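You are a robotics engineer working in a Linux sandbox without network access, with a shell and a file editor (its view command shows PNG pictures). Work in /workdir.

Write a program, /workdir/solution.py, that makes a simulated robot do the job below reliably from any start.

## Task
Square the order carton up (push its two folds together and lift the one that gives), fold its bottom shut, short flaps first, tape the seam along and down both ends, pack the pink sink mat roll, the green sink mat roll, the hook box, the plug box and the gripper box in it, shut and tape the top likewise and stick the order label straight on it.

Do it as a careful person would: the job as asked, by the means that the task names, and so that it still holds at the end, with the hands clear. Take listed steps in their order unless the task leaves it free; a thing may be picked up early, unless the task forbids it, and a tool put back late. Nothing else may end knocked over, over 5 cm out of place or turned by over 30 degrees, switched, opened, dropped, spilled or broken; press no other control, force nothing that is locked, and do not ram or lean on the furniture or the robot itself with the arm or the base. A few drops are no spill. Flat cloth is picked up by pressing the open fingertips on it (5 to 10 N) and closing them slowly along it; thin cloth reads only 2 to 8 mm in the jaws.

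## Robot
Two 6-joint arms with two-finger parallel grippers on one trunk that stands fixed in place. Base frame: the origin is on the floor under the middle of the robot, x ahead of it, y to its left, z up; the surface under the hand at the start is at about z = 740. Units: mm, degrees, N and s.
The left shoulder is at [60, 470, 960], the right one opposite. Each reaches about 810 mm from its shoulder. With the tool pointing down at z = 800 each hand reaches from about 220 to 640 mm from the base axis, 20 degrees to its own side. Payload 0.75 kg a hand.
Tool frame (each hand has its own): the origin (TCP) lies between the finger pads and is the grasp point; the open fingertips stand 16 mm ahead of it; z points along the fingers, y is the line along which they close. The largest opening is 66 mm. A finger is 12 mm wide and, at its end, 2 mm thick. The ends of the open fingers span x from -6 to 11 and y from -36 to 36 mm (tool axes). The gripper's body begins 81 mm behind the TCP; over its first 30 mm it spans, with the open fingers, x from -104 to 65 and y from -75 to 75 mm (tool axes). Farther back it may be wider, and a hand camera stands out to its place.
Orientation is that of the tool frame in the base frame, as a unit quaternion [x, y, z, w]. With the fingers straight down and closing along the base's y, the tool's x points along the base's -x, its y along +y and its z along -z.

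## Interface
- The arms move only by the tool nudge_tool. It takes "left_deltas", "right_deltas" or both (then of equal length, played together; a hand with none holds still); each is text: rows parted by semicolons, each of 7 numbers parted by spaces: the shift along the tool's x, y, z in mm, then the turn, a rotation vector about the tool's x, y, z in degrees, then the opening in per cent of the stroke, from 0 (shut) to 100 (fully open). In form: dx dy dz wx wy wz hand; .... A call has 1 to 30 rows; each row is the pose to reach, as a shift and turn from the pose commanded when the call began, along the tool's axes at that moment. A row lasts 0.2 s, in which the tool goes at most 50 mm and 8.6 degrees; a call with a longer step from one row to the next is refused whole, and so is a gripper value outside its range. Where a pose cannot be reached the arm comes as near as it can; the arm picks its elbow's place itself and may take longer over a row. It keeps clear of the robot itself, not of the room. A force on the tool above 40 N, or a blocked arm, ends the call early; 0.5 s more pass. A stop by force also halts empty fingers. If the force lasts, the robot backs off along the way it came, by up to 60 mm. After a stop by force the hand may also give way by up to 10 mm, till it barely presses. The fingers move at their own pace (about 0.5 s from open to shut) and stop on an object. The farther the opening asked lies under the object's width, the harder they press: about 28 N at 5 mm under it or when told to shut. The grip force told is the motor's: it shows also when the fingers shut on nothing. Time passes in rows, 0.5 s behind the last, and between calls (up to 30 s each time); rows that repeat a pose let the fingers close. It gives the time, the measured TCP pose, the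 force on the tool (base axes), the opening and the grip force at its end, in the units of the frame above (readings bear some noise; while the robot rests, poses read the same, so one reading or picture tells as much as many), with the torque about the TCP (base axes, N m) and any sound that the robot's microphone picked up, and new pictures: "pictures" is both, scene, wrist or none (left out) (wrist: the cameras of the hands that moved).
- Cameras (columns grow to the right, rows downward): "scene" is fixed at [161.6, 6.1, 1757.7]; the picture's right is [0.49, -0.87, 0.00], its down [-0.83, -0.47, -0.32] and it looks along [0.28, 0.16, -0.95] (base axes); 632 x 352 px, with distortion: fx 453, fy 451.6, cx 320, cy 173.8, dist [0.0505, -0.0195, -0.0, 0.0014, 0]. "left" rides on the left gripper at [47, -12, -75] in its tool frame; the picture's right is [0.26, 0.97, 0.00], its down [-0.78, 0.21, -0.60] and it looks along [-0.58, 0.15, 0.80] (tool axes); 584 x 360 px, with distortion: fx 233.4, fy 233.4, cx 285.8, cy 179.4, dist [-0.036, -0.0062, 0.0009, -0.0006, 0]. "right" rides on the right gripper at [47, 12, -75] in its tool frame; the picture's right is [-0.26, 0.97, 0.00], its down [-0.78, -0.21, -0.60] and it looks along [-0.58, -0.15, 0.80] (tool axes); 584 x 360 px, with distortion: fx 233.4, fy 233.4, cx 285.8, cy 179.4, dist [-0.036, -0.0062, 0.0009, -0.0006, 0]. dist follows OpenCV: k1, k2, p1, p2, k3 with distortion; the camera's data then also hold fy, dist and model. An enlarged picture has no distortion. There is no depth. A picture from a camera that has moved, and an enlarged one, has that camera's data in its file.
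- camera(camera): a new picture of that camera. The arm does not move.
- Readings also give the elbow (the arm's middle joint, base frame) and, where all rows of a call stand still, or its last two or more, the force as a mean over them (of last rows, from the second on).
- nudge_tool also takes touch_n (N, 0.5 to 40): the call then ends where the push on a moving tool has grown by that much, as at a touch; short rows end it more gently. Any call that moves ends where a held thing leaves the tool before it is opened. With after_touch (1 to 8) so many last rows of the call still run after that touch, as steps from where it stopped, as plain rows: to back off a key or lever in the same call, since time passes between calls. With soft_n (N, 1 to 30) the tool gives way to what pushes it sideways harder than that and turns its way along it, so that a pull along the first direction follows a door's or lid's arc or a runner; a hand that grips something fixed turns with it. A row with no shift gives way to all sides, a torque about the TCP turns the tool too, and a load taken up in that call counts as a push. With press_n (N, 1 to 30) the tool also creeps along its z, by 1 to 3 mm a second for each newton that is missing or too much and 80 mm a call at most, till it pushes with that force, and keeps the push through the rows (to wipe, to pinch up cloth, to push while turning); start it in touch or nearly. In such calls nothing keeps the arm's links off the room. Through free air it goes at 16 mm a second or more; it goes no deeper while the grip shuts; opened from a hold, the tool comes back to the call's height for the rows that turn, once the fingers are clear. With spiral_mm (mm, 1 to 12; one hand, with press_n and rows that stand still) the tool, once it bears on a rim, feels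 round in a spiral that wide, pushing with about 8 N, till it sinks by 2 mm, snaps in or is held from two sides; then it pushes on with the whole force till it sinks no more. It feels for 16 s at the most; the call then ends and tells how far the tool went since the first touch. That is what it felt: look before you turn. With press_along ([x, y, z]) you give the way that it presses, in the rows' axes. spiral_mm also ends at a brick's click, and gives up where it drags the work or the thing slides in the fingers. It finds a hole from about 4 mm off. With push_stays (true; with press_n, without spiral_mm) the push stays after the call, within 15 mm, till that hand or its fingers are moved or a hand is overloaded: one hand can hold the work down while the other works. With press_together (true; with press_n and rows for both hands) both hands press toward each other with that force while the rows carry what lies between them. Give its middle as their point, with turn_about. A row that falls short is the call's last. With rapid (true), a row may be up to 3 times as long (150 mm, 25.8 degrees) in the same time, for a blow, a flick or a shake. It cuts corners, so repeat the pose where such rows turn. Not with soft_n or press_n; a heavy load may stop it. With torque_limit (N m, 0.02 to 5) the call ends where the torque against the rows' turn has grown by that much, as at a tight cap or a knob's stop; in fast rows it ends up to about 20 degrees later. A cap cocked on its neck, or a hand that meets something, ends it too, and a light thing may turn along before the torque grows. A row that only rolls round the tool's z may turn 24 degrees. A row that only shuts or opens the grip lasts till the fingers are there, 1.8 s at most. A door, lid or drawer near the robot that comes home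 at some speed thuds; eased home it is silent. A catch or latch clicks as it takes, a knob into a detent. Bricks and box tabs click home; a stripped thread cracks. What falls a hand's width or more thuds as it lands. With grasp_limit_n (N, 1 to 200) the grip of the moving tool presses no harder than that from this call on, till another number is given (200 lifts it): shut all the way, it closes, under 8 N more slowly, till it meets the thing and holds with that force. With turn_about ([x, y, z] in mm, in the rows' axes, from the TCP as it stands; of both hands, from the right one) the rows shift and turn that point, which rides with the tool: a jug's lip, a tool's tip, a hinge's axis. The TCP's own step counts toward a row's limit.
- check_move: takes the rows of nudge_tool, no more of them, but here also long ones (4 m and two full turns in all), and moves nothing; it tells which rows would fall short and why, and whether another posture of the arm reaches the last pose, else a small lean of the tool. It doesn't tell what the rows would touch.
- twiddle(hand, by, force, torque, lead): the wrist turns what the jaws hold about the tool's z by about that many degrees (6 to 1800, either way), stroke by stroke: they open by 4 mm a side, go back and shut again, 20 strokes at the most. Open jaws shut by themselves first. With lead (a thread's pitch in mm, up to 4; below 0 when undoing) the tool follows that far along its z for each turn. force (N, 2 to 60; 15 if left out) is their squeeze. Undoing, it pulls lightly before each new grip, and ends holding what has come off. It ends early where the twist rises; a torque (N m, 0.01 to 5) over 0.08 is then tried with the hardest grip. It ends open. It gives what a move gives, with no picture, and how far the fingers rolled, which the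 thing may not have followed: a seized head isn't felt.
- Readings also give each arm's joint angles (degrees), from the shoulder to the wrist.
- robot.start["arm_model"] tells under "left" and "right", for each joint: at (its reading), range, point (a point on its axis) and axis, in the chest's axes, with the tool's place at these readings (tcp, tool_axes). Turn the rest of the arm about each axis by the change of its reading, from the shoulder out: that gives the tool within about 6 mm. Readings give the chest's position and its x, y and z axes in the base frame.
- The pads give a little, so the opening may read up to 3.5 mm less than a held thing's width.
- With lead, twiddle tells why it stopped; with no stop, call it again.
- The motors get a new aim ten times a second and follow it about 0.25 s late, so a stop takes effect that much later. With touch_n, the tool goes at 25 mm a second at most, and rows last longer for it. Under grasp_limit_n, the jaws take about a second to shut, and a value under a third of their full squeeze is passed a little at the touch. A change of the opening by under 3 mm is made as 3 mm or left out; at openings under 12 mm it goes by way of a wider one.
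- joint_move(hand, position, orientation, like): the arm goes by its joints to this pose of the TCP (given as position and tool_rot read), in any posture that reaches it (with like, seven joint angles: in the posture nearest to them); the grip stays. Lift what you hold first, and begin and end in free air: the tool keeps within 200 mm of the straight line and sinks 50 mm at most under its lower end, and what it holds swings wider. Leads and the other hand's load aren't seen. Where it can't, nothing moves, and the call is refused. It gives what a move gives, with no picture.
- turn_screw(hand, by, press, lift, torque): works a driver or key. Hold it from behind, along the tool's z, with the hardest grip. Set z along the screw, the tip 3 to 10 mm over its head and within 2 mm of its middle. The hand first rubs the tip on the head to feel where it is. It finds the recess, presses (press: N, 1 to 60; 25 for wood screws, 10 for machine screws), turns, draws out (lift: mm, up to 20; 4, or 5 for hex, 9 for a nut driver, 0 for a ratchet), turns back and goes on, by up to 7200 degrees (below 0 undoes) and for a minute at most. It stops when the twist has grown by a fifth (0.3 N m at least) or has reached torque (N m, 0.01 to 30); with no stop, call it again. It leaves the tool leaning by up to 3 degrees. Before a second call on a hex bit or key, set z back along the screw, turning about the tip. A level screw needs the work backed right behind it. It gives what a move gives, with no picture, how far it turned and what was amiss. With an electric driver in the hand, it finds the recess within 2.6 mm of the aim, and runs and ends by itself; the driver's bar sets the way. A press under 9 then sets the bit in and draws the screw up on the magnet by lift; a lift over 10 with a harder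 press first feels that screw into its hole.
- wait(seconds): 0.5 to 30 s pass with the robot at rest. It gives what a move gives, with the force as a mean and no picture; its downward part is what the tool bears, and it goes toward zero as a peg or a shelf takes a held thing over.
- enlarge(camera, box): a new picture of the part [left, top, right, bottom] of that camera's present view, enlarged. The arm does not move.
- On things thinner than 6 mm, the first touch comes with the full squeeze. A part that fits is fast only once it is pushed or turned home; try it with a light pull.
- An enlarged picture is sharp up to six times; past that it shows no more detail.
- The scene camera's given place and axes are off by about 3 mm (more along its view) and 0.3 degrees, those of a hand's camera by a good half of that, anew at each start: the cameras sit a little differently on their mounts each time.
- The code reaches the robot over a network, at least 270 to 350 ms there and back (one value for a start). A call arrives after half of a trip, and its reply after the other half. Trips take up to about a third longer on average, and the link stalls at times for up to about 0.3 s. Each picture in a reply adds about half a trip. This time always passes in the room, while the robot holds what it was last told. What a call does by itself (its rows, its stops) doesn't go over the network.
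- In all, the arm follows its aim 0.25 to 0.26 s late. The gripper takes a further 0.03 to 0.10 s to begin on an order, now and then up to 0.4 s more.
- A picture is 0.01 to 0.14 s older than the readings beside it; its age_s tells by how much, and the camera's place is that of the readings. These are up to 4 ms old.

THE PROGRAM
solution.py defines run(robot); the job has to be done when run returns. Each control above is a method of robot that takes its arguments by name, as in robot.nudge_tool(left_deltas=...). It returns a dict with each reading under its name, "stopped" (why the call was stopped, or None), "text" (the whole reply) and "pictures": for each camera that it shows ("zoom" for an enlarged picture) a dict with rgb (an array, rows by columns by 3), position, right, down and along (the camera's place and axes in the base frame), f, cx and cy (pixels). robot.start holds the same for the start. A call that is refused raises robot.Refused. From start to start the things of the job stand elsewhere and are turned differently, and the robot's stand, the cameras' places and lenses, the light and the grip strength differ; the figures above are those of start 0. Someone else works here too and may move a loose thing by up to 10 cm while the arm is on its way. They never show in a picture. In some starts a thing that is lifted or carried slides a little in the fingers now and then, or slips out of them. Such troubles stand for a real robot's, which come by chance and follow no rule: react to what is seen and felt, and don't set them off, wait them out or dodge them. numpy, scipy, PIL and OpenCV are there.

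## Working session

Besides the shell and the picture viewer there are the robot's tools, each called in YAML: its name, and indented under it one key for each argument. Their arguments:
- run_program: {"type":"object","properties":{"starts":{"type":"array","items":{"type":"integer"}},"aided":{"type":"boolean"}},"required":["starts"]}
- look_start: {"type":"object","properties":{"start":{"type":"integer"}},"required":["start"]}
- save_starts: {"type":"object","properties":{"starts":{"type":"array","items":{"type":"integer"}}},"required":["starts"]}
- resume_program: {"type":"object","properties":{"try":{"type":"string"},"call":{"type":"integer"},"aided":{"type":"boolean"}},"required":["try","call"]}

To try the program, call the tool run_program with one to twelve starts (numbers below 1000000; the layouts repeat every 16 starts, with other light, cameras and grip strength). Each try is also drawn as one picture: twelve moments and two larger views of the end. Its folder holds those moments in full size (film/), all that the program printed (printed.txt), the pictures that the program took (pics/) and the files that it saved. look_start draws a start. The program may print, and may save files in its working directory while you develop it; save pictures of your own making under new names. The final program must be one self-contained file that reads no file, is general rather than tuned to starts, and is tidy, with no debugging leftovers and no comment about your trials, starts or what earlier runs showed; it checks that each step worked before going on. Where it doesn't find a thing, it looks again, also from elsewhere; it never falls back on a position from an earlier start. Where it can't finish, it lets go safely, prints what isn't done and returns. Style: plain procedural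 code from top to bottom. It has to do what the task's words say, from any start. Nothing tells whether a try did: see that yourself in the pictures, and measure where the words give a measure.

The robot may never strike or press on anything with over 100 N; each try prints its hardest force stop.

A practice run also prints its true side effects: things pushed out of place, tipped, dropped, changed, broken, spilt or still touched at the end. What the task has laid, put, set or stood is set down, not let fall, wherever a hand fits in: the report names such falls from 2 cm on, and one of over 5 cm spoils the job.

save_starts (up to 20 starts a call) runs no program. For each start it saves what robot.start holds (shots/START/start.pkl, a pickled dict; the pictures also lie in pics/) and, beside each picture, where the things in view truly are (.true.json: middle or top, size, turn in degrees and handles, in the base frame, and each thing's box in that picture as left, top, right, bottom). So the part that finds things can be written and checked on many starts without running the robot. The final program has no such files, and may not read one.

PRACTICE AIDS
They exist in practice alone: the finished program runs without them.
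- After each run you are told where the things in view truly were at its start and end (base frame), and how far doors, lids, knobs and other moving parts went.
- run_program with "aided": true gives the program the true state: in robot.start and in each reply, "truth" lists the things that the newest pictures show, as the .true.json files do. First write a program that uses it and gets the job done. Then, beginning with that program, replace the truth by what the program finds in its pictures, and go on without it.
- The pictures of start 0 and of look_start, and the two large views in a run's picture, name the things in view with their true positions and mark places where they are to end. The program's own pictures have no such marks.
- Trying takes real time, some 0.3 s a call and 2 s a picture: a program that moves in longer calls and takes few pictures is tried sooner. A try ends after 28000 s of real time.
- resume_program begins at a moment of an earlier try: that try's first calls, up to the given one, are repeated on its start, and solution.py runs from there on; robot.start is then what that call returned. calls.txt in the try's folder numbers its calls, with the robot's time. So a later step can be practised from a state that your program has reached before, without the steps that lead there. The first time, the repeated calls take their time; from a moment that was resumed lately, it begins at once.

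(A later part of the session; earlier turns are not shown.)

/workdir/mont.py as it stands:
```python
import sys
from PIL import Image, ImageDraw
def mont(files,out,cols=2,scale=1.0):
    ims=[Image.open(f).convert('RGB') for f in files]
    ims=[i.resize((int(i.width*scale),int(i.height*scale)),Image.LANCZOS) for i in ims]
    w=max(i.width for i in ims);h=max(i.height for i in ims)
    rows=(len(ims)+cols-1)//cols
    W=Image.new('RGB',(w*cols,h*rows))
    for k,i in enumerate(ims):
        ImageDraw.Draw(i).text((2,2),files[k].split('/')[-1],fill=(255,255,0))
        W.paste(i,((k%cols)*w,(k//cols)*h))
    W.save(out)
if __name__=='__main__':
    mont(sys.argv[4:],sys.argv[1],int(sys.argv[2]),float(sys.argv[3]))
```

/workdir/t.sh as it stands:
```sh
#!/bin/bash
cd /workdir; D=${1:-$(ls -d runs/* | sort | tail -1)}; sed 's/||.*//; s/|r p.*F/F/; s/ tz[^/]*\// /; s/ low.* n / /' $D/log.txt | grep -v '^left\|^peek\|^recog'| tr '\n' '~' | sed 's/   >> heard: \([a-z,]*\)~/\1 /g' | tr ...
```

```bash
cd /workdir && D=runs/090_start18; ls $D; awk '$2>150 && $2<171' $D/calls.txt | cut -c1-330; grep -h -A3 "^touch\|^lift" runs/09*/log.txt | grep "^touch\|^lift" | sed 's/|l p.*|r p/ /; s/ in\[.*//' | cut -c1-100 | head -70
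```

```text
calls.txt
ck_1.pkl
film
film.png
log.txt
looks.pkl
pics
printed.txt
solution.py
59 150.5 s nudge_tool
60 151.7 s nudge_tool
61 153.6 s nudge_tool
62 154.9 s nudge_tool
63 157.7 s nudge_tool
64 160.8 s nudge_tool
65 162.6 s nudge_tool
66 164.4 s nudge_tool
67 169.7 s nudge_tool
68 170.1 s camera
69 170.9 s enlarge
touch 409.5 4.8 t=137  [433,-180,761] m[-1,3,1] u[0,0,0] F[-2,-8,-3] w66 ||  sh=2
touch 408.7 5.8 t=138  [434,-179,762] m[0,3,2] u[0,0,0] F[-5,-18,2] w66 ||  sh=2
lift 9 0.7 t=140  [436,-180,779] m[2,1,-1] u[0,0,0] F[-1,-16,-3] w66 || sh=8
lift 10 1.4 t=142  [436,-179,783] m[2,1,-1] u[0,0,0] F[6,-19,0] w66 || sh=9
lift 22 6.7 t=144  [438,-170,820] m[4,1,2] u[0,0,0] F[-1,-19,2] w66 || sh=22
lifted 209 t=888  [411,-112,970] m[-4,1,-5] u[0,0,0] F[3,-9,-4] w66 || BB=90 FB=90 LB=90 RB=90 sh=88
lifted 209 t=916  [462,-112,968] m[-5,2,-7] u[0,0,0] F[2,-11,-4] w66 || BB=90 FB=90 RB=90 sh=88
touch 407.8 4.3 t=145  [447,-188,760] m[1,2,1] u[0,0,0] F[-2,-10,-1] w66 ||  sh=2
touch 407.5 4.4 t=146  [446,-189,760] m[0,2,1] u[0,0,0] F[-4,-19,2] w66 ||  sh=2
lift 9 0.9 t=148  [445,-187,778] m[-1,1,-2] u[0,0,0] F[1,-16,-4] w66 || sh=8
lift 10 0.7 t=149  [444,-187,779] m[-1,1,-4] u[0,0,0] F[-1,-22,-2] w66 || sh=8
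lift 22 6.9 t=151  [451,-177,821] m[5,2,4] u[0,0,0] F[-2,-20,2] w66 || sh=23
lifted 207 t=952  [413,-112,972] m[-3,2,-3] u[0,0,0] F[4,-10,-4] w66 || BB=90 FB=90 LB=90 RB=90 sh=9
lifted 207 t=975  [464,-110,972] m[-2,3,-3] u[0,0,0] F[5,-10,-3] w66 || BB=90 FB=90 RB=90 sh=90
touch 411.5 5.1 t=150  [437,-167,762] m[-4,3,2] u[0,0,0] F[-6,-11,2] w66 ||  sh=2
touch 411.1 5.3 t=152  [438,-167,762] m[-2,2,2] u[0,0,0] F[-5,-19,4] w66 ||  sh=2
lift 9 0.6 t=154  [439,-168,777] m[-1,0,-4] u[0,0,0] F[-2,-18,-4] w66 || sh=7
lift 10 0.5 t=155  [441,-168,779] m[0,0,-5] u[0,0,0] F[-3,-25,-2] w66 || sh=8
lift 22 -7.1 t=158  [438,-167,799] m[-3,-9,-19] u[0,0,0] F[0,0,-3] w66 ||  sh=2
touch 411.7 7.1 t=192  [442,-162,764] m[0,4,2] u[0,0,0] F[-4,-9,0] w66 ||  sh=2
touch 411.7 6.6 t=194  [444,-163,764] m[1,4,2] u[0,0,0] F[-5,-18,2] w66 ||  sh=2
lift 9 93.8 t=196  [424,-118,787] m[-18,46,4] u[0,0,0] F[-2,-1,-2] w66 ||  sh=2
touch 411.0 0.4 t=248  [456,-169,757] m[-1,2,-1] u[0,0,0] F[-6,-12,2] w66 ||  sh=2
touch 411.0 2.5 t=249  [459,-169,759] m[3,2,1] u[0,0,0] F[-5,-20,1] w66 ||  sh=2
lift 9 0.2 t=251  [459,-170,766] m[3,-1,-13] u[0,0,0] F[0,-18,-4] w66 ||  sh=2
lift 10 0.5 t=252  [460,-169,767] m[4,-1,-15] u[0,0,0] F[0,-25,-3] w66 ||  sh=2
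lift 22 -0.3 t=255  [469,-166,799] m[0,0,0] u[0,0,0] F[2,0,1] w66 ||  sh=2
touch 411.4 6.5 t=287  [461,-166,763] m[0,3,2] u[0,0,0] F[-3,-9,2] w66 ||  sh=2
touch 410.9 4.9 t=288  [460,-167,762] m[-1,1,1] u[0,0,0] F[-6,-20,1] w66 ||  sh=2
lift 9 0.4 t=290  [463,-169,777] m[2,-2,-5] u[0,0,0] F[-1,-20,-3] w65 || sh=7
lift 10 -0.2 t=292  [464,-169,778] m[0,0,0] u[0,0,0] F[2,2,0] w66 ||  sh=2
lift 22 106.4 t=294  [432,-102,833] m[-28,55,14] u[0,0,0] F[1,0,-3] w66 ||  sh=2
touch 411.1 4.8 t=348  [448,-166,762] m[1,3,2] u[0,0,0] F[-4,-9,0] w66 ||  sh=2
touch 410.8 4.8 t=350  [449,-166,762] m[2,3,2] u[0,0,0] F[-6,-20,3] w66 ||  sh=2
lift 9 0.4 t=352  [448,-167,776] m[1,0,-4] u[0,0,0] F[0,-17,-3] w66 || sh=7
lift 10 -0.4 t=354  [450,-168,779] m[0,0,0] u[0,0,0] F[3,2,0] w66 ||  sh=2
lift 22 108.4 t=356  [422,-106,832] m[-25,51,14] u[0,0,0] F[1,0,-3] w66 ||  sh=2
touch 408.7 4.9 t=151  [436,-168,761] m[-2,4,1] u[0,0,0] F[-3,-9,-1] w66 ||  sh=2
touch 408.5 4.6 t=152  [437,-169,761] m[0,2,1] u[0,0,0] F[-6,-18,2] w66 ||  sh=2
lift 9 0.6 t=154  [439,-169,779] m[1,1,-2] u[0,0,0] F[-1,-18,-2] w66 || sh=8
lift 10 1.0 t=156  [440,-169,781] m[2,1,-2] u[0,0,0] F[0,-21,-1] w66 || sh=8
lift 22 7.1 t=158  [443,-158,821] m[5,2,3] u[0,0,0] F[-1,-20,2] w66 || sh=22
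lifted 208 t=842  [414,-115,973] m[0,2,-2] u[0,0,0] F[3,-10,-4] w66 || BB=90 FB=90 LB=90 RB=90 sh=90
lifted 208 t=868  [464,-115,971] m[0,1,-4] u[0,0,0] F[5,-12,-4] w66 || BB=90 FB=90 RB=90 sh=90
touch 408.0 5.4 t=130  [440,-182,761] m[0,3,2] u[0,0,0] F[-3,-9,0] w66 ||  sh=2
touch 407.7 4.5 t=131  [440,-182,761] m[1,2,1] u[0,0,0] F[-1,-16,3] w66 ||  sh=2
lift 9 0.3 t=133  [439,-184,777] m[0,-1,-3] u[0,0,0] F[0,-16,-4] w66 || sh=8
lift 10 0.2 t=134  [438,-184,778] m[-2,-1,-5] u[0,0,0] F[1,-22,-2] w66 || sh=8
lift 22 6.7 t=136  [446,-173,819] m[6,0,2] u[0,0,0] F[-1,-20,2] w66 || sh=22
lifted 206 t=789  [410,-115,974] m[-3,2,-1] u[0,0,0] F[4,-8,-4] w66 || BB=90 FB=90 LB=90 RB=90 sh=89
lifted 207 t=815  [461,-113,969] m[-4,4,-6] u[0,0,0] F[5,-12,-4] w66 || BB=90 FB=90 RB=90 sh=89
touch 410.9 4.5 t=128  [434,-183,760] m[-2,3,1] u[0,0,0] F[-1,-8,-2] w66 ||  sh=2
touch 410.2 4.7 t=129  [435,-183,760] m[-1,3,1] u[0,0,0] F[-1,-16,1] w66 ||  sh=2
lift 9 0.8 t=131  [435,-184,777] m[-2,1,-3] u[0,0,0] F[0,-16,-3] w66 || sh=7
lift 10 1.3 t=132  [436,-183,780] m[0,1,-3] u[0,0,0] F[-1,-23,-1] w66 || sh=8
lift 22 7.4 t=135  [441,-173,820] m[4,2,4] u[0,0,0] F[0,-19,3] w66 || sh=23
lifted 210 t=971  [413,-114,973] m[0,-1,-2] u[0,0,0] F[5,-15,-4] w66 || BB=90 FB=90 LB=90 RB=90 sh=9
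lifted 210 t=997  [461,-114,971] m[-2,-1,-4] u[0,0,0] F[4,-13,-4] w66 || BB=90 FB=90 RB=90 sh=90
touch 410.3 5.5 t=168  [446,-152,764] m[-1,3,2] u[0,0,0] F[-5,-11,1] w66 ||  sh=2
touch 409.6 4.7 t=170  [447,-152,763] m[0,3,1] u[0,0,0] F[-4,-19,3] w66 ||  sh=2
lift 9 0.9 t=172  [447,-153,778] m[0,0,-5] u[0,0,0] F[-1,-16,-4] w66 || sh=7
lift 10 1.1 t=173  [448,-153,780] m[1,0,-5] u[0,0,0] F[3,-20,-2] w66 || sh=8
lift 22 6.7 t=175  [450,-143,821] m[3,1,1] u[0,0,0] F[-2,-20,3] w66 || sh=22
lifted 209 t=827  [411,-114,971] m[-3,1,-4] u[0,0,0] F[2,-10,-4] w66 || BB=90 FB=90 LB=90 RB=90 sh=9
lifted 209 t=854  [462,-114,970] m[-3,2,-5] u[0,0,0] F[5,-11,-5] w66 || BB=90 FB=90 RB=90 sh=90
touch 411.8 4.6 t=147  [441,-201,761] m[-2,3,1] u[0,0,0] F[-4,-10,0] w66 ||  sh=2
touch 411.1 5.1 t=148  [443,-202,761] m[1,2,2] u[0,0,0] F[-6,-19,3] w66 ||  sh=2
lift 9 1.0 t=150  [443,-201,779] m[1,1,-2] u[0,0,0] F[0,-18,-3] w66 || sh=8
lift 10 1.0 t=151  [445,-202,781] m[2,0,-2] u[0,0,0] F[1,-23,-1] w66 || sh=9
lift 22 6.4 t=154  [448,-192,820] m[5,0,2] u[0,0,0] F[-1,-21,2] w66 || sh=22
```

```bash
cd /workdir; grep -h -B3 -A1 "blocked" runs/090_start42/log.txt | cut -c1-200 | head -30; grep -h "blocked" runs/08*/log.txt runs/07*/log.txt | cut -c1-140 | sort | uniq -c | sort -rn | head; grep -h "^lift 10" runs/08*/log.txt runs/09*/log.txt | sed 's/||.*//' | cut -c1-150 | head -40
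```

```text
touch 411.6 2.6 t=169 |l p[450,256,757] m[-3,-1,-1] u[0,0,0] F[-6,10,4] w66 |r p[447,-181,759] m[2,-3,-1] u[0,0,0] F[-4,-12,2] w66 ||  sh=2 in[404,128,828],-91
touch 411.0 4.2 t=170 |l p[452,256,757] m[-1,-1,-1] u[0,0,0] F[-5,19,3] w66 |r p[450,-181,761] m[5,-2,1] u[0,0,0] F[-6,-23,3] w66 ||  sh=2 in[404,128,828],-91
lift 9 0.4 t=172 |l p[453,256,757] m[-1,-2,0] u[0,0,0] F[-3,19,1] w66 |r p[447,-180,773] m[1,-3,-8] u[0,0,0] F[0,-21,-3] w66 || sh=6 in[402,128,829],-91
   >> stopped in row 2 (right hand): the arm was blocked (hand on something outside); the commanded pose is now the measured one
STOP stopped in row 2 (right hand): the arm was blocked (hand on something outside); the commanded pose is now the measured one
STOP stopped in row 2 (right hand): the arm was blocked (hand on something outside); the commanded pose is now the measured one
lift 10 0.1 t=173 |l p[454,256,757] m[0,0,0] u[0,0,0] F[1,-1,1] w66 |r p[448,-180,776] m[0,0,0] u[0,0,0] F[0,-2,1] w66 || sh=6 in[403,129,829],-91
      1 STOP stopped in row 6 (right hand): the arm was blocked; the commanded pose is now the measured one
      1 STOP stopped in row 24 (right hand): the arm was blocked; the commanded pose is now the measured one
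      1 STOP stopped in row 13 (right hand): the arm was blocked; the commanded pose is now the measured one
      1    >> stopped in row 6 (right hand): the arm was blocked; the commanded pose is now the measured one
      1    >> stopped in row 24 (right hand): the arm was blocked; the commanded pose is now the measured one
      1    >> stopped in row 13 (right hand): the arm was blocked; the commanded pose is now the measured one
lift 10 1.9 t=133 |l p[434,253,758] m[1,-1,0] u[0,0,0] F[0,21,2] w66 |r p[435,-180,785] m[1,0,0] u[0,0,0] F[2,-21,-1] w66 
lift 10 0.8 t=151 |l p[449,237,757] m[3,1,0] u[0,0,0] F[0,25,-1] w66 |r p[450,-198,782] m[1,0,-1] u[0,0,0] F[3,-22,-1] w66 
lift 10 0.5 t=149 |l p[453,261,757] m[2,-1,-1] u[0,0,0] F[3,22,-1] w66 |r p[439,-173,778] m[-1,-1,-7] u[0,0,0] F[0,-21,-2] w66 
lift 10 1.2 t=152 |l p[445,258,758] m[2,-1,0] u[0,0,0] F[3,22,-1] w66 |r p[445,-176,783] m[2,-1,-2] u[0,0,0] F[-1,-25,-2] w66 
lift 10 1.6 t=132 |l p[433,254,758] m[0,-1,0] u[0,0,0] F[-1,21,1] w66 |r p[434,-180,783] m[1,0,-2] u[0,0,0] F[2,-22,-2] w66 
lift 10 1.1 t=150 |l p[450,237,757] m[4,0,-1] u[0,0,0] F[2,24,-1] w66 |r p[449,-198,782] m[2,0,-1] u[0,0,0] F[-2,-26,-1] w66 
lift 10 0.4 t=150 |l p[452,262,757] m[1,-1,-1] u[0,0,0] F[-5,27,0] w66 |r p[441,-173,779] m[1,-2,-6] u[0,0,0] F[5,-20,-2] w66 
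lift 10 0.8 t=154 |l p[452,258,758] m[2,0,0] u[0,0,0] F[0,22,-1] w66 |r p[435,-177,777] m[-3,0,-7] u[0,0,0] F[-1,-22,-2] w66 
lift 10 0.8 t=154 |l p[454,269,757] m[1,0,0] u[0,0,0] F[0,23,-2] w66 |r p[446,-167,778] m[1,-2,-6] u[0,0,0] F[3,-20,-1] w66 
lift 10 1.2 t=153 |l p[456,262,757] m[1,-2,-1] u[0,0,0] F[-2,23,-2] w66 |r p[437,-170,780] m[1,1,-3] u[0,0,0] F[4,-20,-1] w66 
lift 10 1.5 t=133 |l p[438,254,758] m[2,-2,0] u[0,0,0] F[0,22,-1] w66 |r p[440,-179,786] m[2,-1,0] u[0,0,0] F[2,-20,-1] w66 
lift 10 0.7 t=130 |l p[441,252,757] m[1,0,-1] u[0,0,0] F[-2,22,1] w66 |r p[442,-180,784] m[2,2,0] u[0,0,0] F[6,-17,-1] w66 
lift 10 1.6 t=131 |l p[440,256,757] m[0,0,-1] u[0,0,0] F[-2,23,-1] w66 |r p[442,-177,780] m[0,1,-4] u[0,0,0] F[-1,-22,-2] w66 
lift 10 2.1 t=130 |l p[439,249,757] m[1,-1,0] u[0,0,0] F[0,22,-3] w66 |r p[439,-184,781] m[2,0,-2] u[0,0,0] F[0,-24,-3] w66 
lift 10 1.0 t=150 |l p[453,268,757] m[1,0,-1] u[0,0,0] F[0,22,1] w66 |r p[447,-165,780] m[-1,1,-5] u[0,0,0] F[3,-19,-2] w66 
lift 10 1.1 t=149 |l p[452,236,758] m[4,2,0] u[0,0,0] F[2,23,-1] w66 |r p[445,-200,781] m[-1,1,-3] u[0,0,0] F[1,-22,-1] w66 
lift 10 0.3 t=148 |l p[451,261,757] m[1,-1,-1] u[0,0,0] F[0,23,-2] w66 |r p[445,-174,778] m[1,-1,-6] u[0,0,0] F[3,-22,-2] w66 
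lift 10 0.9 t=152 |l p[456,257,757] m[0,1,-1] u[0,0,0] F[-2,25,-1] w66 |r p[440,-178,782] m[1,0,-3] u[0,0,0] F[0,-23,-1] w66 
lift 10 1.4 t=142 |l p[436,253,758] m[3,-1,0] u[0,0,0] F[0,22,-2] w66 |r p[436,-179,783] m[2,1,-1] u[0,0,0] F[6,-19,0] w66 
lift 10 0.7 t=149 |l p[451,245,758] m[2,-2,1] u[0,0,0] F[-1,21,-3] w66 |r p[444,-187,779] m[-1,1,-4] u[0,0,0] F[-1,-22,-2] w66 
lift 10 0.5 t=155 |l p[459,267,757] m[2,1,-1] u[0,0,0] F[2,24,-2] w66 |r p[441,-168,779] m[0,0,-5] u[0,0,0] F[-3,-25,-2] w66 
lift 10 0.5 t=252 |l p[451,266,758] m[10,1,1] u[0,0,0] F[-7,27,0] w66 |r p[460,-169,767] m[4,-1,-15] u[0,0,0] F[0,-25,-3] w66 
lift 10 -0.2 t=292 |l p[446,267,758] m[0,0,0] u[0,0,0] F[2,-1,0] w66 |r p[464,-169,778] m[0,0,0] u[0,0,0] F[2,2,0] w66 
lift 10 -0.4 t=354 |l p[452,269,758] m[0,0,0] u[0,0,0] F[2,-1,0] w66 |r p[450,-168,779] m[0,0,0] u[0,0,0] F[3,2,0] w66 
lift 10 1.0 t=156 |l p[459,263,757] m[3,-1,-1] u[0,0,0] F[4,22,-2] w66 |r p[440,-169,781] m[2,1,-2] u[0,0,0] F[0,-21,-1] w66 
lift 10 0.2 t=134 |l p[443,249,758] m[2,-3,0] u[0,0,0] F[4,21,-2] w66 |r p[438,-184,778] m[-2,-1,-5] u[0,0,0] F[1,-22,-2] w66 
lift 10 1.3 t=132 |l p[438,251,756] m[0,0,-2] u[0,0,0] F[0,23,-2] w66 |r p[436,-183,780] m[0,1,-3] u[0,0,0] F[-1,-23,-1] w66 
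lift 10 1.1 t=173 |l p[449,280,758] m[0,-1,0] u[0,0,0] F[2,20,-1] w66 |r p[448,-153,780] m[1,0,-5] u[0,0,0] F[3,-20,-2] w66 
lift 10 1.0 t=151 |l p[453,234,757] m[2,1,0] u[0,0,0] F[1,24,-1] w66 |r p[445,-202,781] m[2,0,-2] u[0,0,0] F[1,-23,-1] w66 
lift 10 1.3 t=148 |l p[451,260,758] m[2,-1,0] u[0,0,0] F[1,23,-2] w66 |r p[447,-175,780] m[3,-1,-4] u[0,0,0] F[-2,-23,-2] w66 
lift 10 0.9 t=144 |l p[441,255,758] m[1,-2,0] u[0,0,0] F[0,21,-2] w66 |r p[444,-178,783] m[1,-1,-2] u[0,0,0] F[4,-20,-3] w66 
lift 10 0.1 t=173 |l p[454,256,757] m[0,0,0] u[0,0,0] F[1,-1,1] w66 |r p[448,-180,776] m[0,0,0] u[0,0,0] F[0,-2,1] w66 
lift 10 1.0 t=244 |l p[458,258,757] m[2,0,-1] u[0,0,0] F[2,22,-1] w66 |r p[444,-176,782] m[1,0,-4] u[0,0,0] F[-3,-25,-1] w66 
lift 10 1.1 t=169 |l p[456,279,757] m[2,1,0] u[0,0,0] F[-2,26,0] w66 |r p[445,-156,780] m[1,0,-5] u[0,0,0] F[2,-22,-2] w66 
```

```bash
cd /workdir && ./t.sh runs/090_start17 | tail -n 62 | cut -c1-150
```

```text
right 0 t=1432 |l p[416,45,836] m[3,0,1] u[-2,2,-4] F[-3,4,3] w65 F[-1,-7,-1] w2 
right 36 t=1435 |l p[417,46,836] m[4,1,1] u[-2,2,-4] F[-3,3,3] w65 F[-1,-11,0] w2 
right 55 t=1436 |l p[417,47,835] m[4,2,1] u[-2,2,-4] F[-2,4,3] w65 F[-2,-12,2] w2 
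65 t=1453 |l p[424,-13,898] m[2,-4,7] u[-10,-5,-9] F[-3,7,2] w66 F[-1,-11,-1] w3 
down t=1461 |l p[420,-22,875] m[5,-8,17] u[-15,3,-26] F[1,4,10] w65 F[0,5,-2] w17 
down t=1462 |l p[417,-18,864] m[1,-4,5] u[-16,7,-30] F[7,-8,16] w65 F[0,4,-2] w17 
down t=1463 |l p[416,-18,863] m[1,-3,5] u[-17,10,-35] F[6,-9,17] w65 F[0,4,-2] w17 
  look standing [408,-14,-5,90,90,90,90,90] -> [407.3,-10.8,-6.7,90.1] [90,90,90,90] [[52,54]] 
note hover 120 []
note hover 45 [[461,-349,769]]
gun t=1484 |l p[416,-17,863] m[1,-3,5] u[-17,10,-35] F[6,-7,17] w65 F[-2,0,4] w22 
gun roll 8 t=1485 F[4,2,-6] w22 
gun roll 20 t=1486 F[0,0,-7] w22 
gun roll 35 t=1488 F[-5,0,0] w22 
gun roll 50 t=1490 F[-5,1,-2] w22 
gun roll 66 t=1491 F[-4,2,-2] w22 
gun roll 82 t=1493 F[-5,0,-1] w22 
gun up t=1497 |l p[416,-17,863] m[0,-3,5] u[-17,10,-35] F[6,-7,17] w65 F[0,0,-8] w22 
note grasp [-2.5,1.5,1.4,7.1,1.1] [94,102] handle[40.7,0.5,-9.3] centre[-52.6,17.2,-12.8]
note offset [0.0,-0.5,-4.2,-1.8,-0.7] [[60,131],[0,0]] handle[41.7,0.7,-9.1] centre[-52.6,17.2,-12.8]
note grasp [-3.6,1.9,1.9,7.7,1.2] [92,102] handle[41.7,0.7,-9.1] centre[-51.7,17.4,-12.6]
note grasp [-4.6,0.8,0.5,8.2,0.9] [101,105] handle[39.1,0.0,-10.2] centre[-55.2,15.9,-12.8]
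note offset [2.8,0.2,0.1,-1.3,0.2] [[73,104],[88,190]] handle[38.1,-0.2,-10.3] centre[-55.2,15.9,-12.8]
roll 147 -50 0 [-1,3,1] [1,-3,-1] 0.01 q4=105 true [143,9,-49] [1.7,-2.2] t=1510 F[-9,-5,-2] w22 
note grasp [-3.7,0.8,0.4,8.2,0.7] [98,107] handle[38.5,-0.8,-9.9] centre[-54.9,15.6,-12.6]
note offset [0.3,0.6,-0.4,-0.8,0.2] [[50,63],[78,117]] handle[39.5,-0.7,-9.8] centre[-54.9,15.6,-12.6]
roll 145 -50 0 [0,1,-2] [1,-4,1] 0.08 q4=104 true [141,4,-50] [2.4,-1.4] t=1513 F[2,1,-5] w22 
roll 141 -50 0 [0,-2,-4] [1,-2,6] 0.08 q4=103 true [138,2,-52] [3.6,-1.0] t=1514 F[8,4,-6] w22 
rip roll 121 -50 4 [-11,6,-3] [-1,-8,9] -0.67 q4=103 true [133,7,-52] [5.8,0.8] t=1515 F[13,6,-9] w23 
roll 145 -50 0 [-1,-6,7] [1,-2,2] 0.05 q4=104 true [145,4,-45] [2.9,-2.6] t=1516 F[-8,-3,-3] w22 
note grasp [-7.3,-0.0,1.1,10.4,-0.3] [115,124] handle[36.1,-1.7,-10.8] centre[-57.7,16.2,-10.4]
roll 147 -30 0 [1,1,3] [0,-3,-1] 0.13 q4=98 true [143,4,-24] [5.3,-1.2] t=1518 F[-10,-5,-4] w22 
note grasp [-8.0,-0.5,1.0,10.2,-0.2] [119,125] handle[35.4,-1.7,-10.9] centre[-58.3,15.2,-10.1]
note offset [-0.6,0.1,-0.4,-0.6,0.8] [[65,87],[67,93]] handle[35.4,-1.7,-10.9] centre[-58.3,15.2,-10.1]
roll 145 -30 0 [0,-1,-1] [0,-2,1] 0.19 q4=97 true [145,2,-27] [5.6,-1.1] t=1521 F[5,2,-3] w22 
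roll 141 -30 0 [1,-2,-5] [0,1,6] 0.18 q4=98 true [142,1,-32] [5.5,-1.1] t=1522 F[9,4,-5] w22 
snap,rip roll 121 -30 4 [-14,7,-3] [-1,-7,8] -0.57 q4=100 true [134,7,-30] [5.6,0.7] t=1523 F[13,5,-6] w24 
roll 145 -30 0 [-2,-3,8] [1,-4,1] 0.09 q4=97 true [141,9,-21] [6.3,-4.0] t=1524 F[-11,-5,-4] w22 
note grasp [-13.0,-0.8,1.9,16.6,0.9] [123,136] handle[32.2,-2.3,-12.6] centre[-61.6,15.8,-7.0]
roll 147 -11 0 [0,-2,-9] [1,-2,10] 0.10 q4=88 true [150,-9,-13] [2.1,2.4] t=1526 F[0,0,-8] w22 
note grasp [-7.9,-0.5,0.6,14.9,0.2] [115,133] handle[33.0,-2.8,-13.0] centre[-60.2,15.0,-7.0]
note offset [1.5,-0.2,0.2,-1.2,-0.3] [[51,84],[72,109]] handle[34.0,-2.7,-13.1] centre[-60.2,15.0,-7.0]
roll 145 -11 0 [0,1,5] [1,-3,5] 0.11 q4=90 true [142,1,-7] [5.2,0.1] t=1530 F[4,2,-2] w22 
roll 141 -11 0 [0,1,-3] [1,-3,8] 0.18 q4=91 true [138,0,-15] [5.2,0.1] t=1531 F[11,6,-5] w22 
rip roll 121 -11 4 [-10,1,-2] [0,-4,11] -0.61 q4=93 true [133,1,-16] [5.5,0.7] t=1532 F[14,5,-6] w23 
roll 145 -11 0 [-2,-3,10] [2,-2,0] 0.12 q4=91 true [138,13,-5] [6.4,-4.6] t=1533 F[-11,-4,-5] w22 
note grasp [-12.0,-1.1,1.2,20.8,0.7] [101,135] handle[27.6,-2.7,-14.8] centre[-64.4,14.4,-1.0]
roll 143 12 0 [1,0,-10] [1,-1,11] 0.09 q4=82 true [144,-3,2] [-0.3,1.2] t=1536 F[2,0,-8] w22 
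roll 128 23 0 [-1,1,1] [2,-2,10] 0.05 q4=81 true [128,-3,24] [-0.6,1.7] t=1537 F[11,6,-5] w22 
note grasp [-12.2,-1.3,1.1,20.9,0.8] [115,139] handle[27.3,-3.1,-15.0] centre[-65.3,15.1,-1.8]
note offset [2.7,-1.1,0.4,-2.0,-0.4] [[48,69],[75,139]] handle[27.3,-3.1,-15.0] centre[-65.3,15.1,-1.8]
roll 114 23 0 [0,-1,1] [2,-2,9] -0.02 q4=82 true [115,-3,23] [-0.2,1.0] t=1540 F[11,6,-5] w22 
roll 102 21 0 [-1,2,-1] [2,-3,9] 0.11 q4=84 true [101,0,20] [-0.4,1.0] t=1542 F[10,6,-4] w22 
rip roll 101 14 7 [1,-1,-1] [1,-2,-1] 0.28 q4=86 true [104,-2,12] [-0.3,0.3] t=1543 F[8,6,0] w22 
rip roll 72 14 6 [8,-1,-1] [-6,0,-1] 0.14 q4=90 true [80,-4,13] [-1.0,0.7] t=1545 F[8,4,4] w22 
hold t=1553 |l p[427,62,857] m[2,-1,0] u[0,0,0] F[-3,3,16] w0 F[5,2,3] w22 
rip,rip roll 38 14 6 [-1,1,-1] [-5,-2,-1] 0.17 q4=96 true [36,-2,12] [-0.5,0.2] t=1555 F[7,4,4] w22 
rip roll 5 14 6 [1,-1,-2] [-6,-1,-2] 0.16 q4=100 true [5,-5,13] [-0.8,0.8] t=1557 F[6,3,4] w22 
rip roll -28 14 6 [-2,1,-2] [-4,-2,-2] 0.19 q4=105 true [-33,-4,12] [-1.1,0.8] t=1559 F[5,2,4] w22 
roll -32 45 0 [-7,0,-11] [2,-3,9] 0.27 q4=103 true [-40,-5,34] [-0.1,1.6] t=1561 F[6,5,-5] w22 
snap roll -45 130 0 [1,-5,-1] [2,2,10] 0.11 q4=82 true [-44,-26,130] [-0.7,2.0] t=1563 F[0,0,-7] w22 
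Stopped,as the tape gun slipped from the fingers. Not done: shut and tape the top; stick the label on.
```

```bash
cd /workdir && tail -n 22 runs/090_start22/log.txt | cut -c1-220
```

```text
  look standing [449,-50,-19,91,0,0,-18,-18] -> [455.4,-59.9,-17.8,90.8] [0,-1,-18,-17] [[21,147],[0,4],[0,0]] || BT=-17 sh=89 in[395,138,748],-175
  look standing [449,20,-19,91,0,0,-18,-18] -> [457.6,18.6,-16.8,90.8] [0,-6,-20,-18] [[29,162],[4,9],[0,0]] || BT=-17 sh=89 in[395,138,748],-175
  look standing [509,-120,-19,91,0,0,-18,-18] -> [503.9,-105.9,-20.1,90.8] [0,8,-17,-13] [[10,147],[0,0],[0,0]] || BT=-17 sh=89 in[395,138,748],-175
  look standing [509,-50,-19,91,0,0,-18,-18] -> [498.3,-46.3,-10.9,90.8] [0,1,-30,-20] [[27,149],[0,0],[0,0]] || BT=-17 sh=89 in[395,138,748],-175
  look standing [509,20,-19,91,0,0,-18,-18] -> [503.6,27.7,-18.0,90.8] [0,-9,-11,-20] [[35,157],[0,0],[0,0]] || BT=-17 sh=89 in[395,138,748],-175
  look standing [449,-50,-44,91,0,0,-18,-18] -> [437.1,-39.1,-44.7,90.8] [1,5,-13,-15] [[26,124],[5,14],[0,0]] || BT=-17 sh=89 in[395,138,748],-175
  look standing [449,-50,6,91,0,0,-18,-18] -> [421.5,-53.7,6.2,90.8] [0,-3,-19,-24] [[26,158],[9,13],[0,0]] || BT=-17 sh=89 in[395,138,748],-175
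Stopped,as the carton is not as expected. Not done: pack the goods; shut and tape the top; stick the label on.
MISS right [-48. -59. 136.  12. -11.   2.] [2. 1. 0.] time_s: 1276.7
left_position: [246.4,446.8,1121.2]
left_tool_rot: [0.018,1.0,0.004,-0.005]
left_force: [2.0,-1.0,2.9]
left_wrist_torque: [0.03,0.04,0.05]
left_gripper_width: 65.6
left_finger_
MISS right [-45. -58. 127.  10.  -9.   1.] [-0. -0.  2.] time_s: 1278.4
left_position: [246.3,446.8,1121.0]
left_tool_rot: [0.018,1.0,0.004,-0.006]
left_force: [2.0,-0.5,2.1]
left_wrist_torque: [0.02,0.03,0.06]
left_gripper_width: 65.6
left_finger_
```

```bash
cd /workdir && grep -n "packed\|MISS\|stowed\|gripped\|^note \[\|STOP\|look standing" runs/090_start22/log.txt | tail -n 34 | head -n 26 | cut -c1-230; grep -n ">>" runs/090_start22/log.txt | grep -v heard | tail -5 | cut -c1-300; grep -n ">>" runs/090_start17/log.txt | grep -v heard | tail -3 | cut -c1-300;  tail -n 5 runs/090_start17/log.txt | cut -c1-300
```

```text
603:  look standing [397,-10,-6,91,0,0,-18,-18] -> [421.6,-29.3,-13.4,90.8] [0,-1,-15,-18] [[127,145]] || FT=-18 in[423,-29,748],167
612:MISS right [ 17.  17. -98.   1.  -0.   0.] [-0. -0. -2.] time_s: 1180.9
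620:MISS right [  12.   14. -104.   -1.    1.    0.] [7. 8. 1.] time_s: 1182.0
632:MISS right [   9.    9. -164.   -4.    3.   -1.] [2. 2. 1.] time_s: 1184.2
640:MISS right [  10.   11. -165.   -3.    2.   -1.] [4. 3. 2.] time_s: 1185.3
678:MISS right [ 185.  225. -197.   -1.    0.   -0.] [ 2.  3. -2.] time_s: 1192.8
686:MISS right [ 185.  224. -197.   -1.    0.   -0.] [ 7.  9. -0.] time_s: 1193.8
693:gripped gripper box t=1200 |r p[434,101,954] m[-185,-225,197] u[0,0,0] F[4,6,0] w0 || BB=90 BT=-17 FT=-18 sh=89 in[412,-13,748],174
703:MISS right [204. 238.  59.  11.  -9.   0.] [-4. -4. -1.] time_s: 1206.1
721:MISS right [-38. -49. 113.  12. -12.   2.] [4. 2. 2.] time_s: 1215.0
728:  look standing [422,-29,-13,91,0,0,-18,-18] -> [448.7,-49.6,-18.5,90.8] [0,-1,-15,-18] [[129,145]] || FT=-18 in[450,-49,748],162
737:MISS right [ 16.  15. -99.   1.  -0.   0.] [ 0. -0. -2.] time_s: 1224.4
745:MISS right [  10.   11. -108.   -1.    1.    0.] [ 3.  4. -1.] time_s: 1225.5
757:MISS right [   8.   10. -168.   -4.    3.   -1.] [-6. -6. -0.] time_s: 1227.9
765:MISS right [   8.   11. -166.   -3.    2.   -0.] [2. 2. 0.] time_s: 1229.0
803:MISS right [ 184.  227. -199.   -1.   -0.   -0.] [-2. -2. -1.] time_s: 1236.5
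811:MISS right [ 184.  227. -195.   -0.    0.    0.] [ 9.  9. -0.] time_s: 1237.6
818:gripped gripper box t=1244 |r p[434,100,962] m[-186,-226,205] u[0,0,0] F[2,5,1] w0 || BT=-17 FB=90 FT=-13 LB=90 sh=89 in[395,139,748],-175
828:MISS right [201. 236.  67.  11.  -8.   1.] [7. 9. 0.] time_s: 1250.0
846:MISS right [-49. -62. 143.  14. -13.   2.] [ 3.  2. -0.] time_s: 1259.0
853:  look standing [449,-50,-19,91,0,0,-18,-18] -> [461.0,-56.8,-15.6,90.8] [0,-2,-16,-22] [[20,147]] || BT=-17 sh=89 in[395,138,748],-175
854:  look standing [389,-120,-19,91,0,0,-18,-18] -> [390.6,-104.2,-22.0,90.8] [0,-1,-26,-19] [[9,152],[5,11],[0,0]] || BT=-17 sh=89 in[395,138,748],-175
855:  look standing [389,-50,-19,91,0,0,-18,-18] -> [378.6,-40.9,-16.5,90.8] [0,0,-19,-20] [[14,152],[2,8],[0,0]] || BT=-17 sh=89 in[395,138,748],-175
856:  look standing [389,20,-19,91,0,0,-18,-18] -> [389.2,17.1,-17.4,90.8] [0,0,-11,-18] [[28,154],[2,11],[0,0]] || BT=-17 sh=89 in[395,138,748],-175
857:  look standing [449,-120,-19,91,0,0,-18,-18] -> [453.7,-102.7,-19.0,90.8] [0,3,-24,-18] [[22,150],[0,2],[0,0]] || BT=-17 sh=89 in[395,138,748],-175
858:  look standing [449,-50,-19,91,0,0,-18,-18] -> [455.4,-59.9,-17.8,90.8] [0,-1,-18,-17] [[21,147],[0,4],[0,0]] || BT=-17 sh=89 in[395,138,748],-175
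397:   >> stopped in row 5 (right hand): the held thing left the tool; the commanded pose is now the measured one
roll -28 14 6 [-2,1,-2] [-4,-2,-2] tz-0.16/0.19 q4=105 true [-33,-4,12] low -0.7999999999999545 n [-1.1,0.8] t=1559 |r p[408,-1,1063] m[4,-1,0] u[0,0,0] F[5,2,4] w22 || BB=90 BT=90 FT=90 LT=90 RT=90 sh=90 in[405,-10,748],173
roll -32 45 0 [-7,0,-11] [2,-3,9] tz-0.30/0.27 q4=103 true [-40,-5,34] low 20.200000000000045 n [-0.1,1.6] t=1561 |r p[381,4,1086] m[0,3,-10] u[0,0,0] F[6,5,-5] w22 || BB=90 BT=90 FT=90 LT=90 RT=90 sh=90 in[405,-10,748],173
   >> heard: snap
roll -45 130 0 [1,-5,-1] [2,2,10] tz-0.29/0.11 q4=82 true [-44,-26,130] low 115.20000000000005 n [-0.7,2.0] t=1563 |r p[374,-14,1181] m[1,-1,-11] u[0,0,0] F[0,0,-7] w22 || BB=90 BT=90 FT=90 LT=90 RT=90 sh=90 in[405,-10,748],173
Stopped,as the tape gun slipped from the fingers. Not done: shut and tape the top; stick the label on.
```

View /workdir/runs/090_start17/film.png

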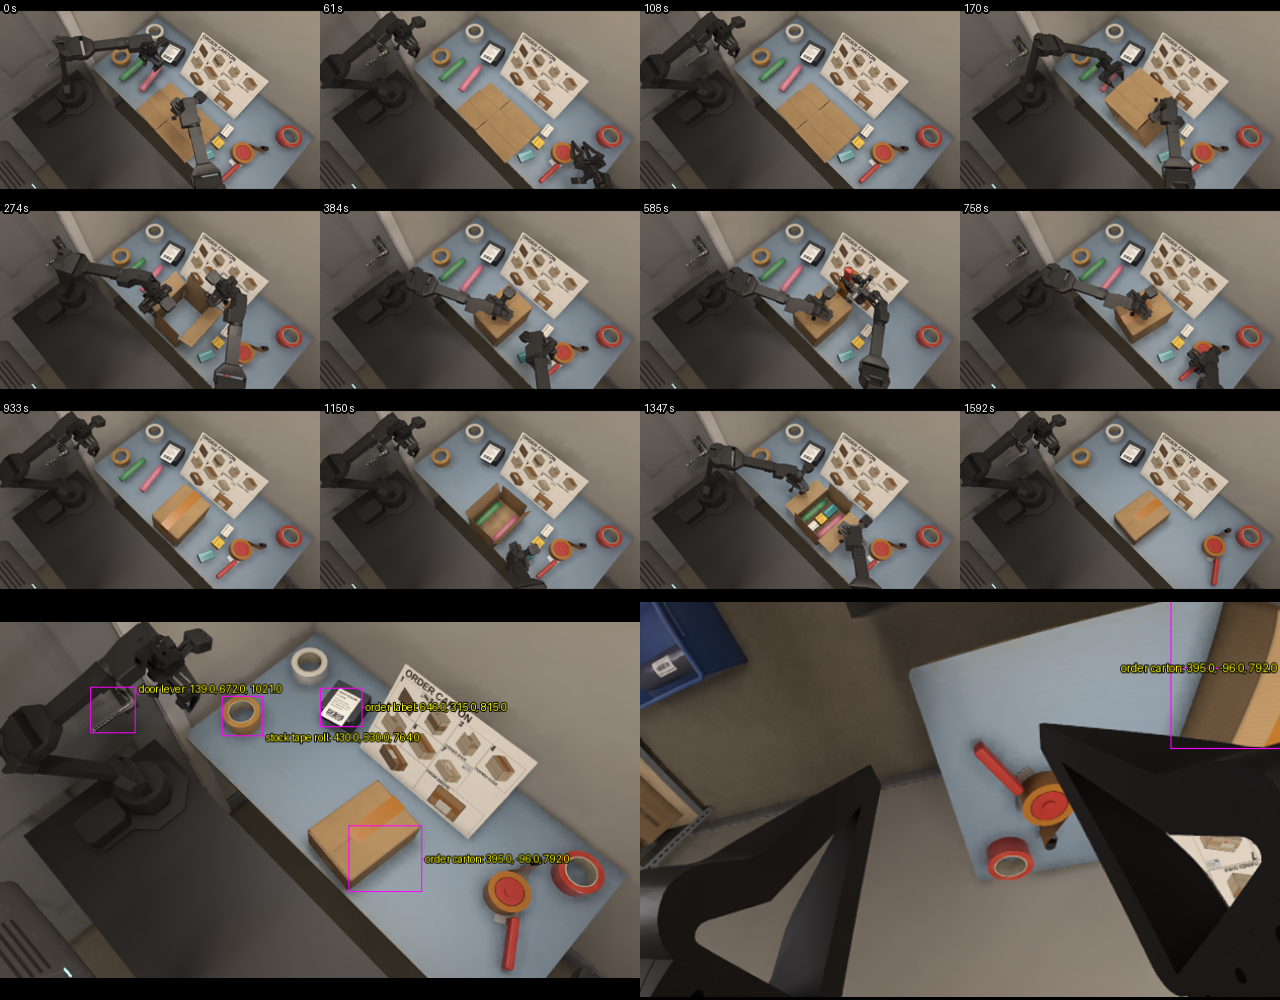

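```bash
cd /workdir && D=runs/090_start17; sed -n 385,410p $D/log.txt | sed 's/||.*//' | cut -c1-200; tail -n 22 $D/calls.txt | tr '\n' ';'; ls $D/pics | tail -12; python3 mont.py pics/m.png 3 0.7 $(ls $D/pics/*.png | tail -6)
```

```text
gripped green sink mat roll t=1094 |l p[416,419,766] m[1,1,-1] u[0,0,0] F[-1,1,4] w39 
stowed green sink mat roll True t=1112 |l p[361,18,780] m[-1,-2,8] u[0,0,0] F[0,0,2] w39 
parted t=1122 |l p[372,-5,774] m[-2,-1,-2] u[0,0,0] F[-2,2,2] w66 
note packed green sink mat roll 0.0 0.91
  look standing [377,-4,0,90,0,0,-18,-18] -> [375.5,-1.8,0.4,90.0] [0,0,-18,-16] [[114,124]] 
note [('sink',[374,-66,767]),('sink',[368,60,768])]
recognise hook box scene [350.4,-241.9,-22.2] 50.0 50.0 
recognise hook box right [350.6,-241.1,-23.1] 29.0 29.0 
note hover 120 [[350,-241,757]]
recognise hook box right [350.8,-240.9,-23.0] 45.0 50.0 
note hover 45 [[350,-241,757]]
gripped hook box t=1155 |r p[329,-232,771] m[-1,0,-1] u[0,0,0] F[2,2,3] w44 
   >> stopped in row 5 (right hand): the held thing left the tool; the commanded pose is now the measured one
STOP stopped in row 5 (right hand): the held thing left the tool; the commanded pose is now the measured one
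  look standing [375,-2,0,90,0,0,-18,-18] -> [375.4,-1.8,0.4,90.1] [0,0,-17,-16] [[113,124]] 
recognise hook box scene [326.0,-230.0,158.4] 50.0 50.0 
recognise hook box right [325.9,-228.9,157.7] 29.0 29.0 
note hover 120 [[325,-229,757]]
recognise hook box right [326.6,-229.0,157.6] 45.0 50.0 
note hover 45 [[325,-229,757]]
gripped hook box t=1183 |r p[307,-222,771] m[1,-1,-1] u[0,0,0] F[-1,-1,3] w44 
stowed hook box True t=1198 |r p[422,-2,781] m[1,0,4] u[0,0,0] F[0,-3,1] w44 
note packed hook box 0.0 1.22
  look standing [375,-2,0,90,0,0,-18,-18] -> [375.4,-1.8,0.4,90.1] [0,0,-17,-16] [[109,125]] 
note [('sink',[374,-66,767]),('sink',[368,60,768]),('hook',[441,-2,765])]
recognise plug box scene [447.8,-240.1,88.3] 47.0 47.0 
924 1552.2 s nudge_tool;925 1553.3 s nudge_tool;926 1555.3 s nudge_tool;927 1556.9 s nudge_tool;928 1558.8 s nudge_tool;929 1560.6 s nudge_tool;930 1563.4 s nudge_tool;931 1565.0 s nudge_tool;932 1566.4 s nudge_tool;933 1570.1 s nudge_tool;934 1576.5 s nudge_tool;935 1576.8 s enlarge;936 1577.3 s camera;937 1577.7 s camera;938 1579.2 s nudge_tool;939 1581.0 s nudge_tool;940 1582.0 s nudge_tool;941 1583.7 s nudge_tool;942 1585.0 s nudge_tool;943 1586.9 s nudge_tool;944 1588.0 s nudge_tool;945 1591.5 s nudge_tool;974_right.json
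974_right.png
975_zoom.json
975_zoom.png
976_left.json
976_left.png
997_zoom.json
997_zoom.png
998_left.json
998_left.png
999_right.json
999_right.png
```

View /workdir/pics/m.png

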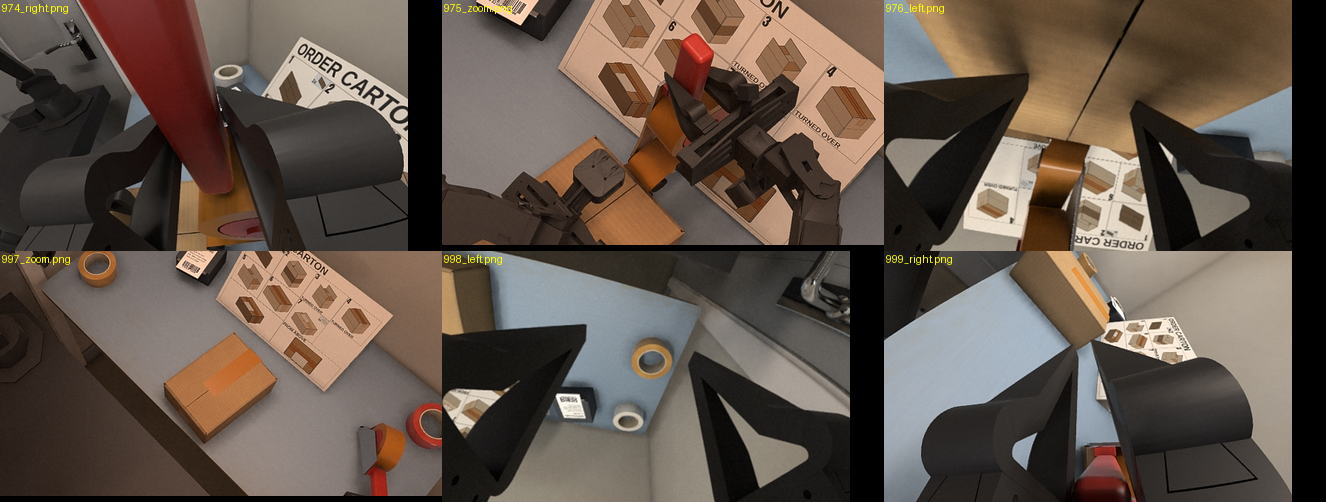

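```bash
cd /workdir && ./t.sh runs/090_start26 | grep -n "gun up\|STOP\|grasp\|drift\|gun down\|tape \|Stopped\|look" | tail -n 48 | cut -c1-135
```

```text
264:  look standing [380,3,1,91,0,0,-18,-18] -> [380.2,3.1,0.7,90.7] [0,1,-15,-18] [[133,156]] 
273:  look standing [410,-10,-2,90,0,0,-50,-50] -> [406.8,-8.8,-2.3,90.2] [0,1,-53,-55] [[130,150]] 
285:  look standing [407,-9,-2,90,66,66,-50,-50] -> [408.5,-12.8,-4.4,90.3] [65,66,-51,-57] [[72,88]] 
290:  look standing [408,-13,-4,90,100,100,-50,-50] -> [408.5,-13.0,-4.6,90.3] [104,100,-52,-57] [[88,96]] 
299:  look standing [409,-13,-5,90,90,90,90,90] -> [407.1,-7.0,-6.5,90.3] [90,90,90,90] [[49,52]] 
309:gun up t=1344 |l p[415,-16,863] m[0,-3,4] u[-17,11,-35] F[7,-6,17] w65 F[0,-1,-7] w22 
310:note grasp [-2.7,0.7,1.8,4.7,0.8] [93,100] handle[37.9,0.7,-0.3] centre[-55.4,17.5,-9.1]
312:note grasp [-2.5,0.7,2.2,5.2,0.8] [97,102] handle[37.9,0.7,-0.3] centre[-55.4,17.5,-9.1]
313:note grasp [-3.6,0.4,1.5,4.7,0.8] [98,102] handle[38.1,-0.6,-1.5] centre[-54.7,15.1,-8.9]
316:note grasp [-2.2,0.6,1.0,4.0,0.4] [96,101] handle[37.8,-1.3,-1.7] centre[-55.6,15.6,-9.5]
322:note grasp [-4.6,1.3,0.4,4.4,-0.8] [144,154] handle[35.0,-1.5,-1.8] centre[-57.7,17.3,-9.6]
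324:note grasp [3.5,1.9,-2.9,-5.1,-4.4] [76,107] handle[35.4,-2.4,-1.4] centre[-57.2,16.7,-9.1]
330:note grasp [-8.5,0.2,0.8,4.7,-0.5] [116,123] handle[31.5,-2.3,-2.3] centre[-61.8,16.3,-10.1]
332:note grasp [-8.4,-0.2,0.9,4.1,-0.8] [114,123] handle[32.4,-2.3,-1.3] centre[-60.6,16.1,-9.9]
338:note grasp [-11.3,0.1,0.9,5.3,-0.4] [121,125] handle[29.8,-2.0,-2.1] centre[-62.9,17.0,-9.3]
340:note grasp [-11.0,0.1,0.8,4.9,-0.7] [114,125] handle[29.3,-1.0,-1.9] centre[-63.2,17.0,-9.6]
346:note grasp [-12.8,-0.3,0.7,6.3,-0.5] [120,126] handle[28.3,-1.5,-3.0] centre[-65.5,16.1,-7.8]
349:note grasp [-12.4,-0.8,0.5,5.8,-0.6] [117,124] handle[28.1,-2.5,-3.4] centre[-65.3,15.9,-8.0]
362:note grasp [-14.0,-1.7,1.1,10.3,1.4] [142,167] handle[25.5,1.0,-5.6] centre[-67.9,17.8,-7.4]
370:gun down t=1451 |l p[243,446,1114] m[-7,1,-6] u[0,0,0] F[2,-1,1] w66 F[-5,-2,1] w22 
371:note drift [-4.6,-7.9,2.0]
372:  look standing [407,-7,-6,90,90,90,90,90] -> [405.2,-6.1,-6.4,90.4] [90,90,90,90] [[92,93]] 
373:  tape [11,9,0,1,-1,0] [-2,4,0,0,-1,0]
374:  tape [12,13,14,15,16,16] [-8,-11,-15,-18,-19,-22]
376:  tape [12,12,13] [-2,-3,-3]
379:  look standing [410,-10,110,90,90,90,90,90] -> [408.1,-10.8,108.7,90.5] [90,90,90,90] [[87,88]] 
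382:  look standing [410,-10,165,90,90,90,90,90] -> [414.1,-10.2,165.7,90.5] [90,90,90,90] [[94,94]] 
392:STOP stopped in row 4 (right hand): the held thing left the tool; the commanded pose is now the measured one
394:gun up t=1568 |l p[421,-12,863] m[0,0,4] u[0,0,0] F[-3,3,2] w66 F[-2,1,0] w0 
404:gun up t=1608 |l p[421,-12,863] m[0,0,5] u[0,0,0] F[-1,1,-1] w66 F[0,1,-8] w22 
405:note grasp [-2.6,-0.1,1.8,6.8,1.5] [95,101] handle[38.0,0.5,-2.3] centre[-55.6,16.5,-8.2]
407:note grasp [-2.3,-0.2,1.9,7.3,1.5] [95,100] handle[38.9,0.7,-2.2] centre[-54.6,16.7,-8.0]
408:note grasp [-2.1,0.6,0.4,5.8,1.1] [95,103] handle[38.6,-0.5,-3.1] centre[-54.3,15.2,-9.3]
411:note grasp [-1.1,0.2,0.4,5.2,0.8] [95,103] handle[38.5,-1.3,-2.5] centre[-55.2,14.7,-8.3]
417:note grasp [-3.8,0.6,0.5,6.2,-0.4] [138,152] handle[36.2,-1.3,-3.0] centre[-56.8,16.9,-8.2]
419:note grasp [-3.8,0.3,0.3,5.7,-0.5] [132,145] handle[36.1,-2.1,-3.2] centre[-56.6,16.2,-8.6]
425:note grasp [-4.5,0.7,0.0,5.6,-0.5] [142,154] handle[34.4,-1.6,-2.7] centre[-58.4,15.9,-7.6]
427:note grasp [-4.2,0.2,0.1,5.9,-0.4] [119,131] handle[36.1,-1.5,-3.2] centre[-57.5,15.5,-8.0]
433:note grasp [-6.9,0.5,0.8,6.6,-0.2] [114,117] handle[34.8,-1.5,-3.5] centre[-58.3,16.5,-8.6]
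436:note grasp [-4.8,1.0,-0.2,5.0,-0.6] [131,145] handle[34.7,-2.4,-3.4] centre[-58.9,15.5,-8.3]
444:note grasp [-5.7,1.0,-0.4,6.0,-0.8] [130,143] handle[33.3,-1.7,-4.2] centre[-59.4,15.7,-8.1]
451:note grasp [-5.5,0.9,-0.4,6.2,-0.6] [101,113] handle[33.5,-1.8,-3.7] centre[-59.1,16.1,-7.5]
458:note grasp [-5.8,1.2,-1.4,6.7,-0.3] [100,108] handle[33.7,-1.7,-5.0] centre[-59.9,15.2,-8.3]
465:note grasp [-5.9,0.9,-1.2,6.6,-0.3] [102,109] handle[33.0,-1.6,-4.7] centre[-59.6,15.3,-8.1]
469:Stopped,as the tape does not take on the seam. Not done: shut and tape the top; stick the label on.
472:snap note grasp [-6.3,0.1,0.1,8.5,0.7] [101,106] handle[32.8,2.0,-5.7] centre[-61.1,19.1,-8.2]
480:gun down t=1730 |l p[247,456,1103] m[-3,11,-17] u[0,0,0] F[0,0,1] w66 F[-6,-1,6] w20 
481:note drift [-3.7,0.7,2.3]
```

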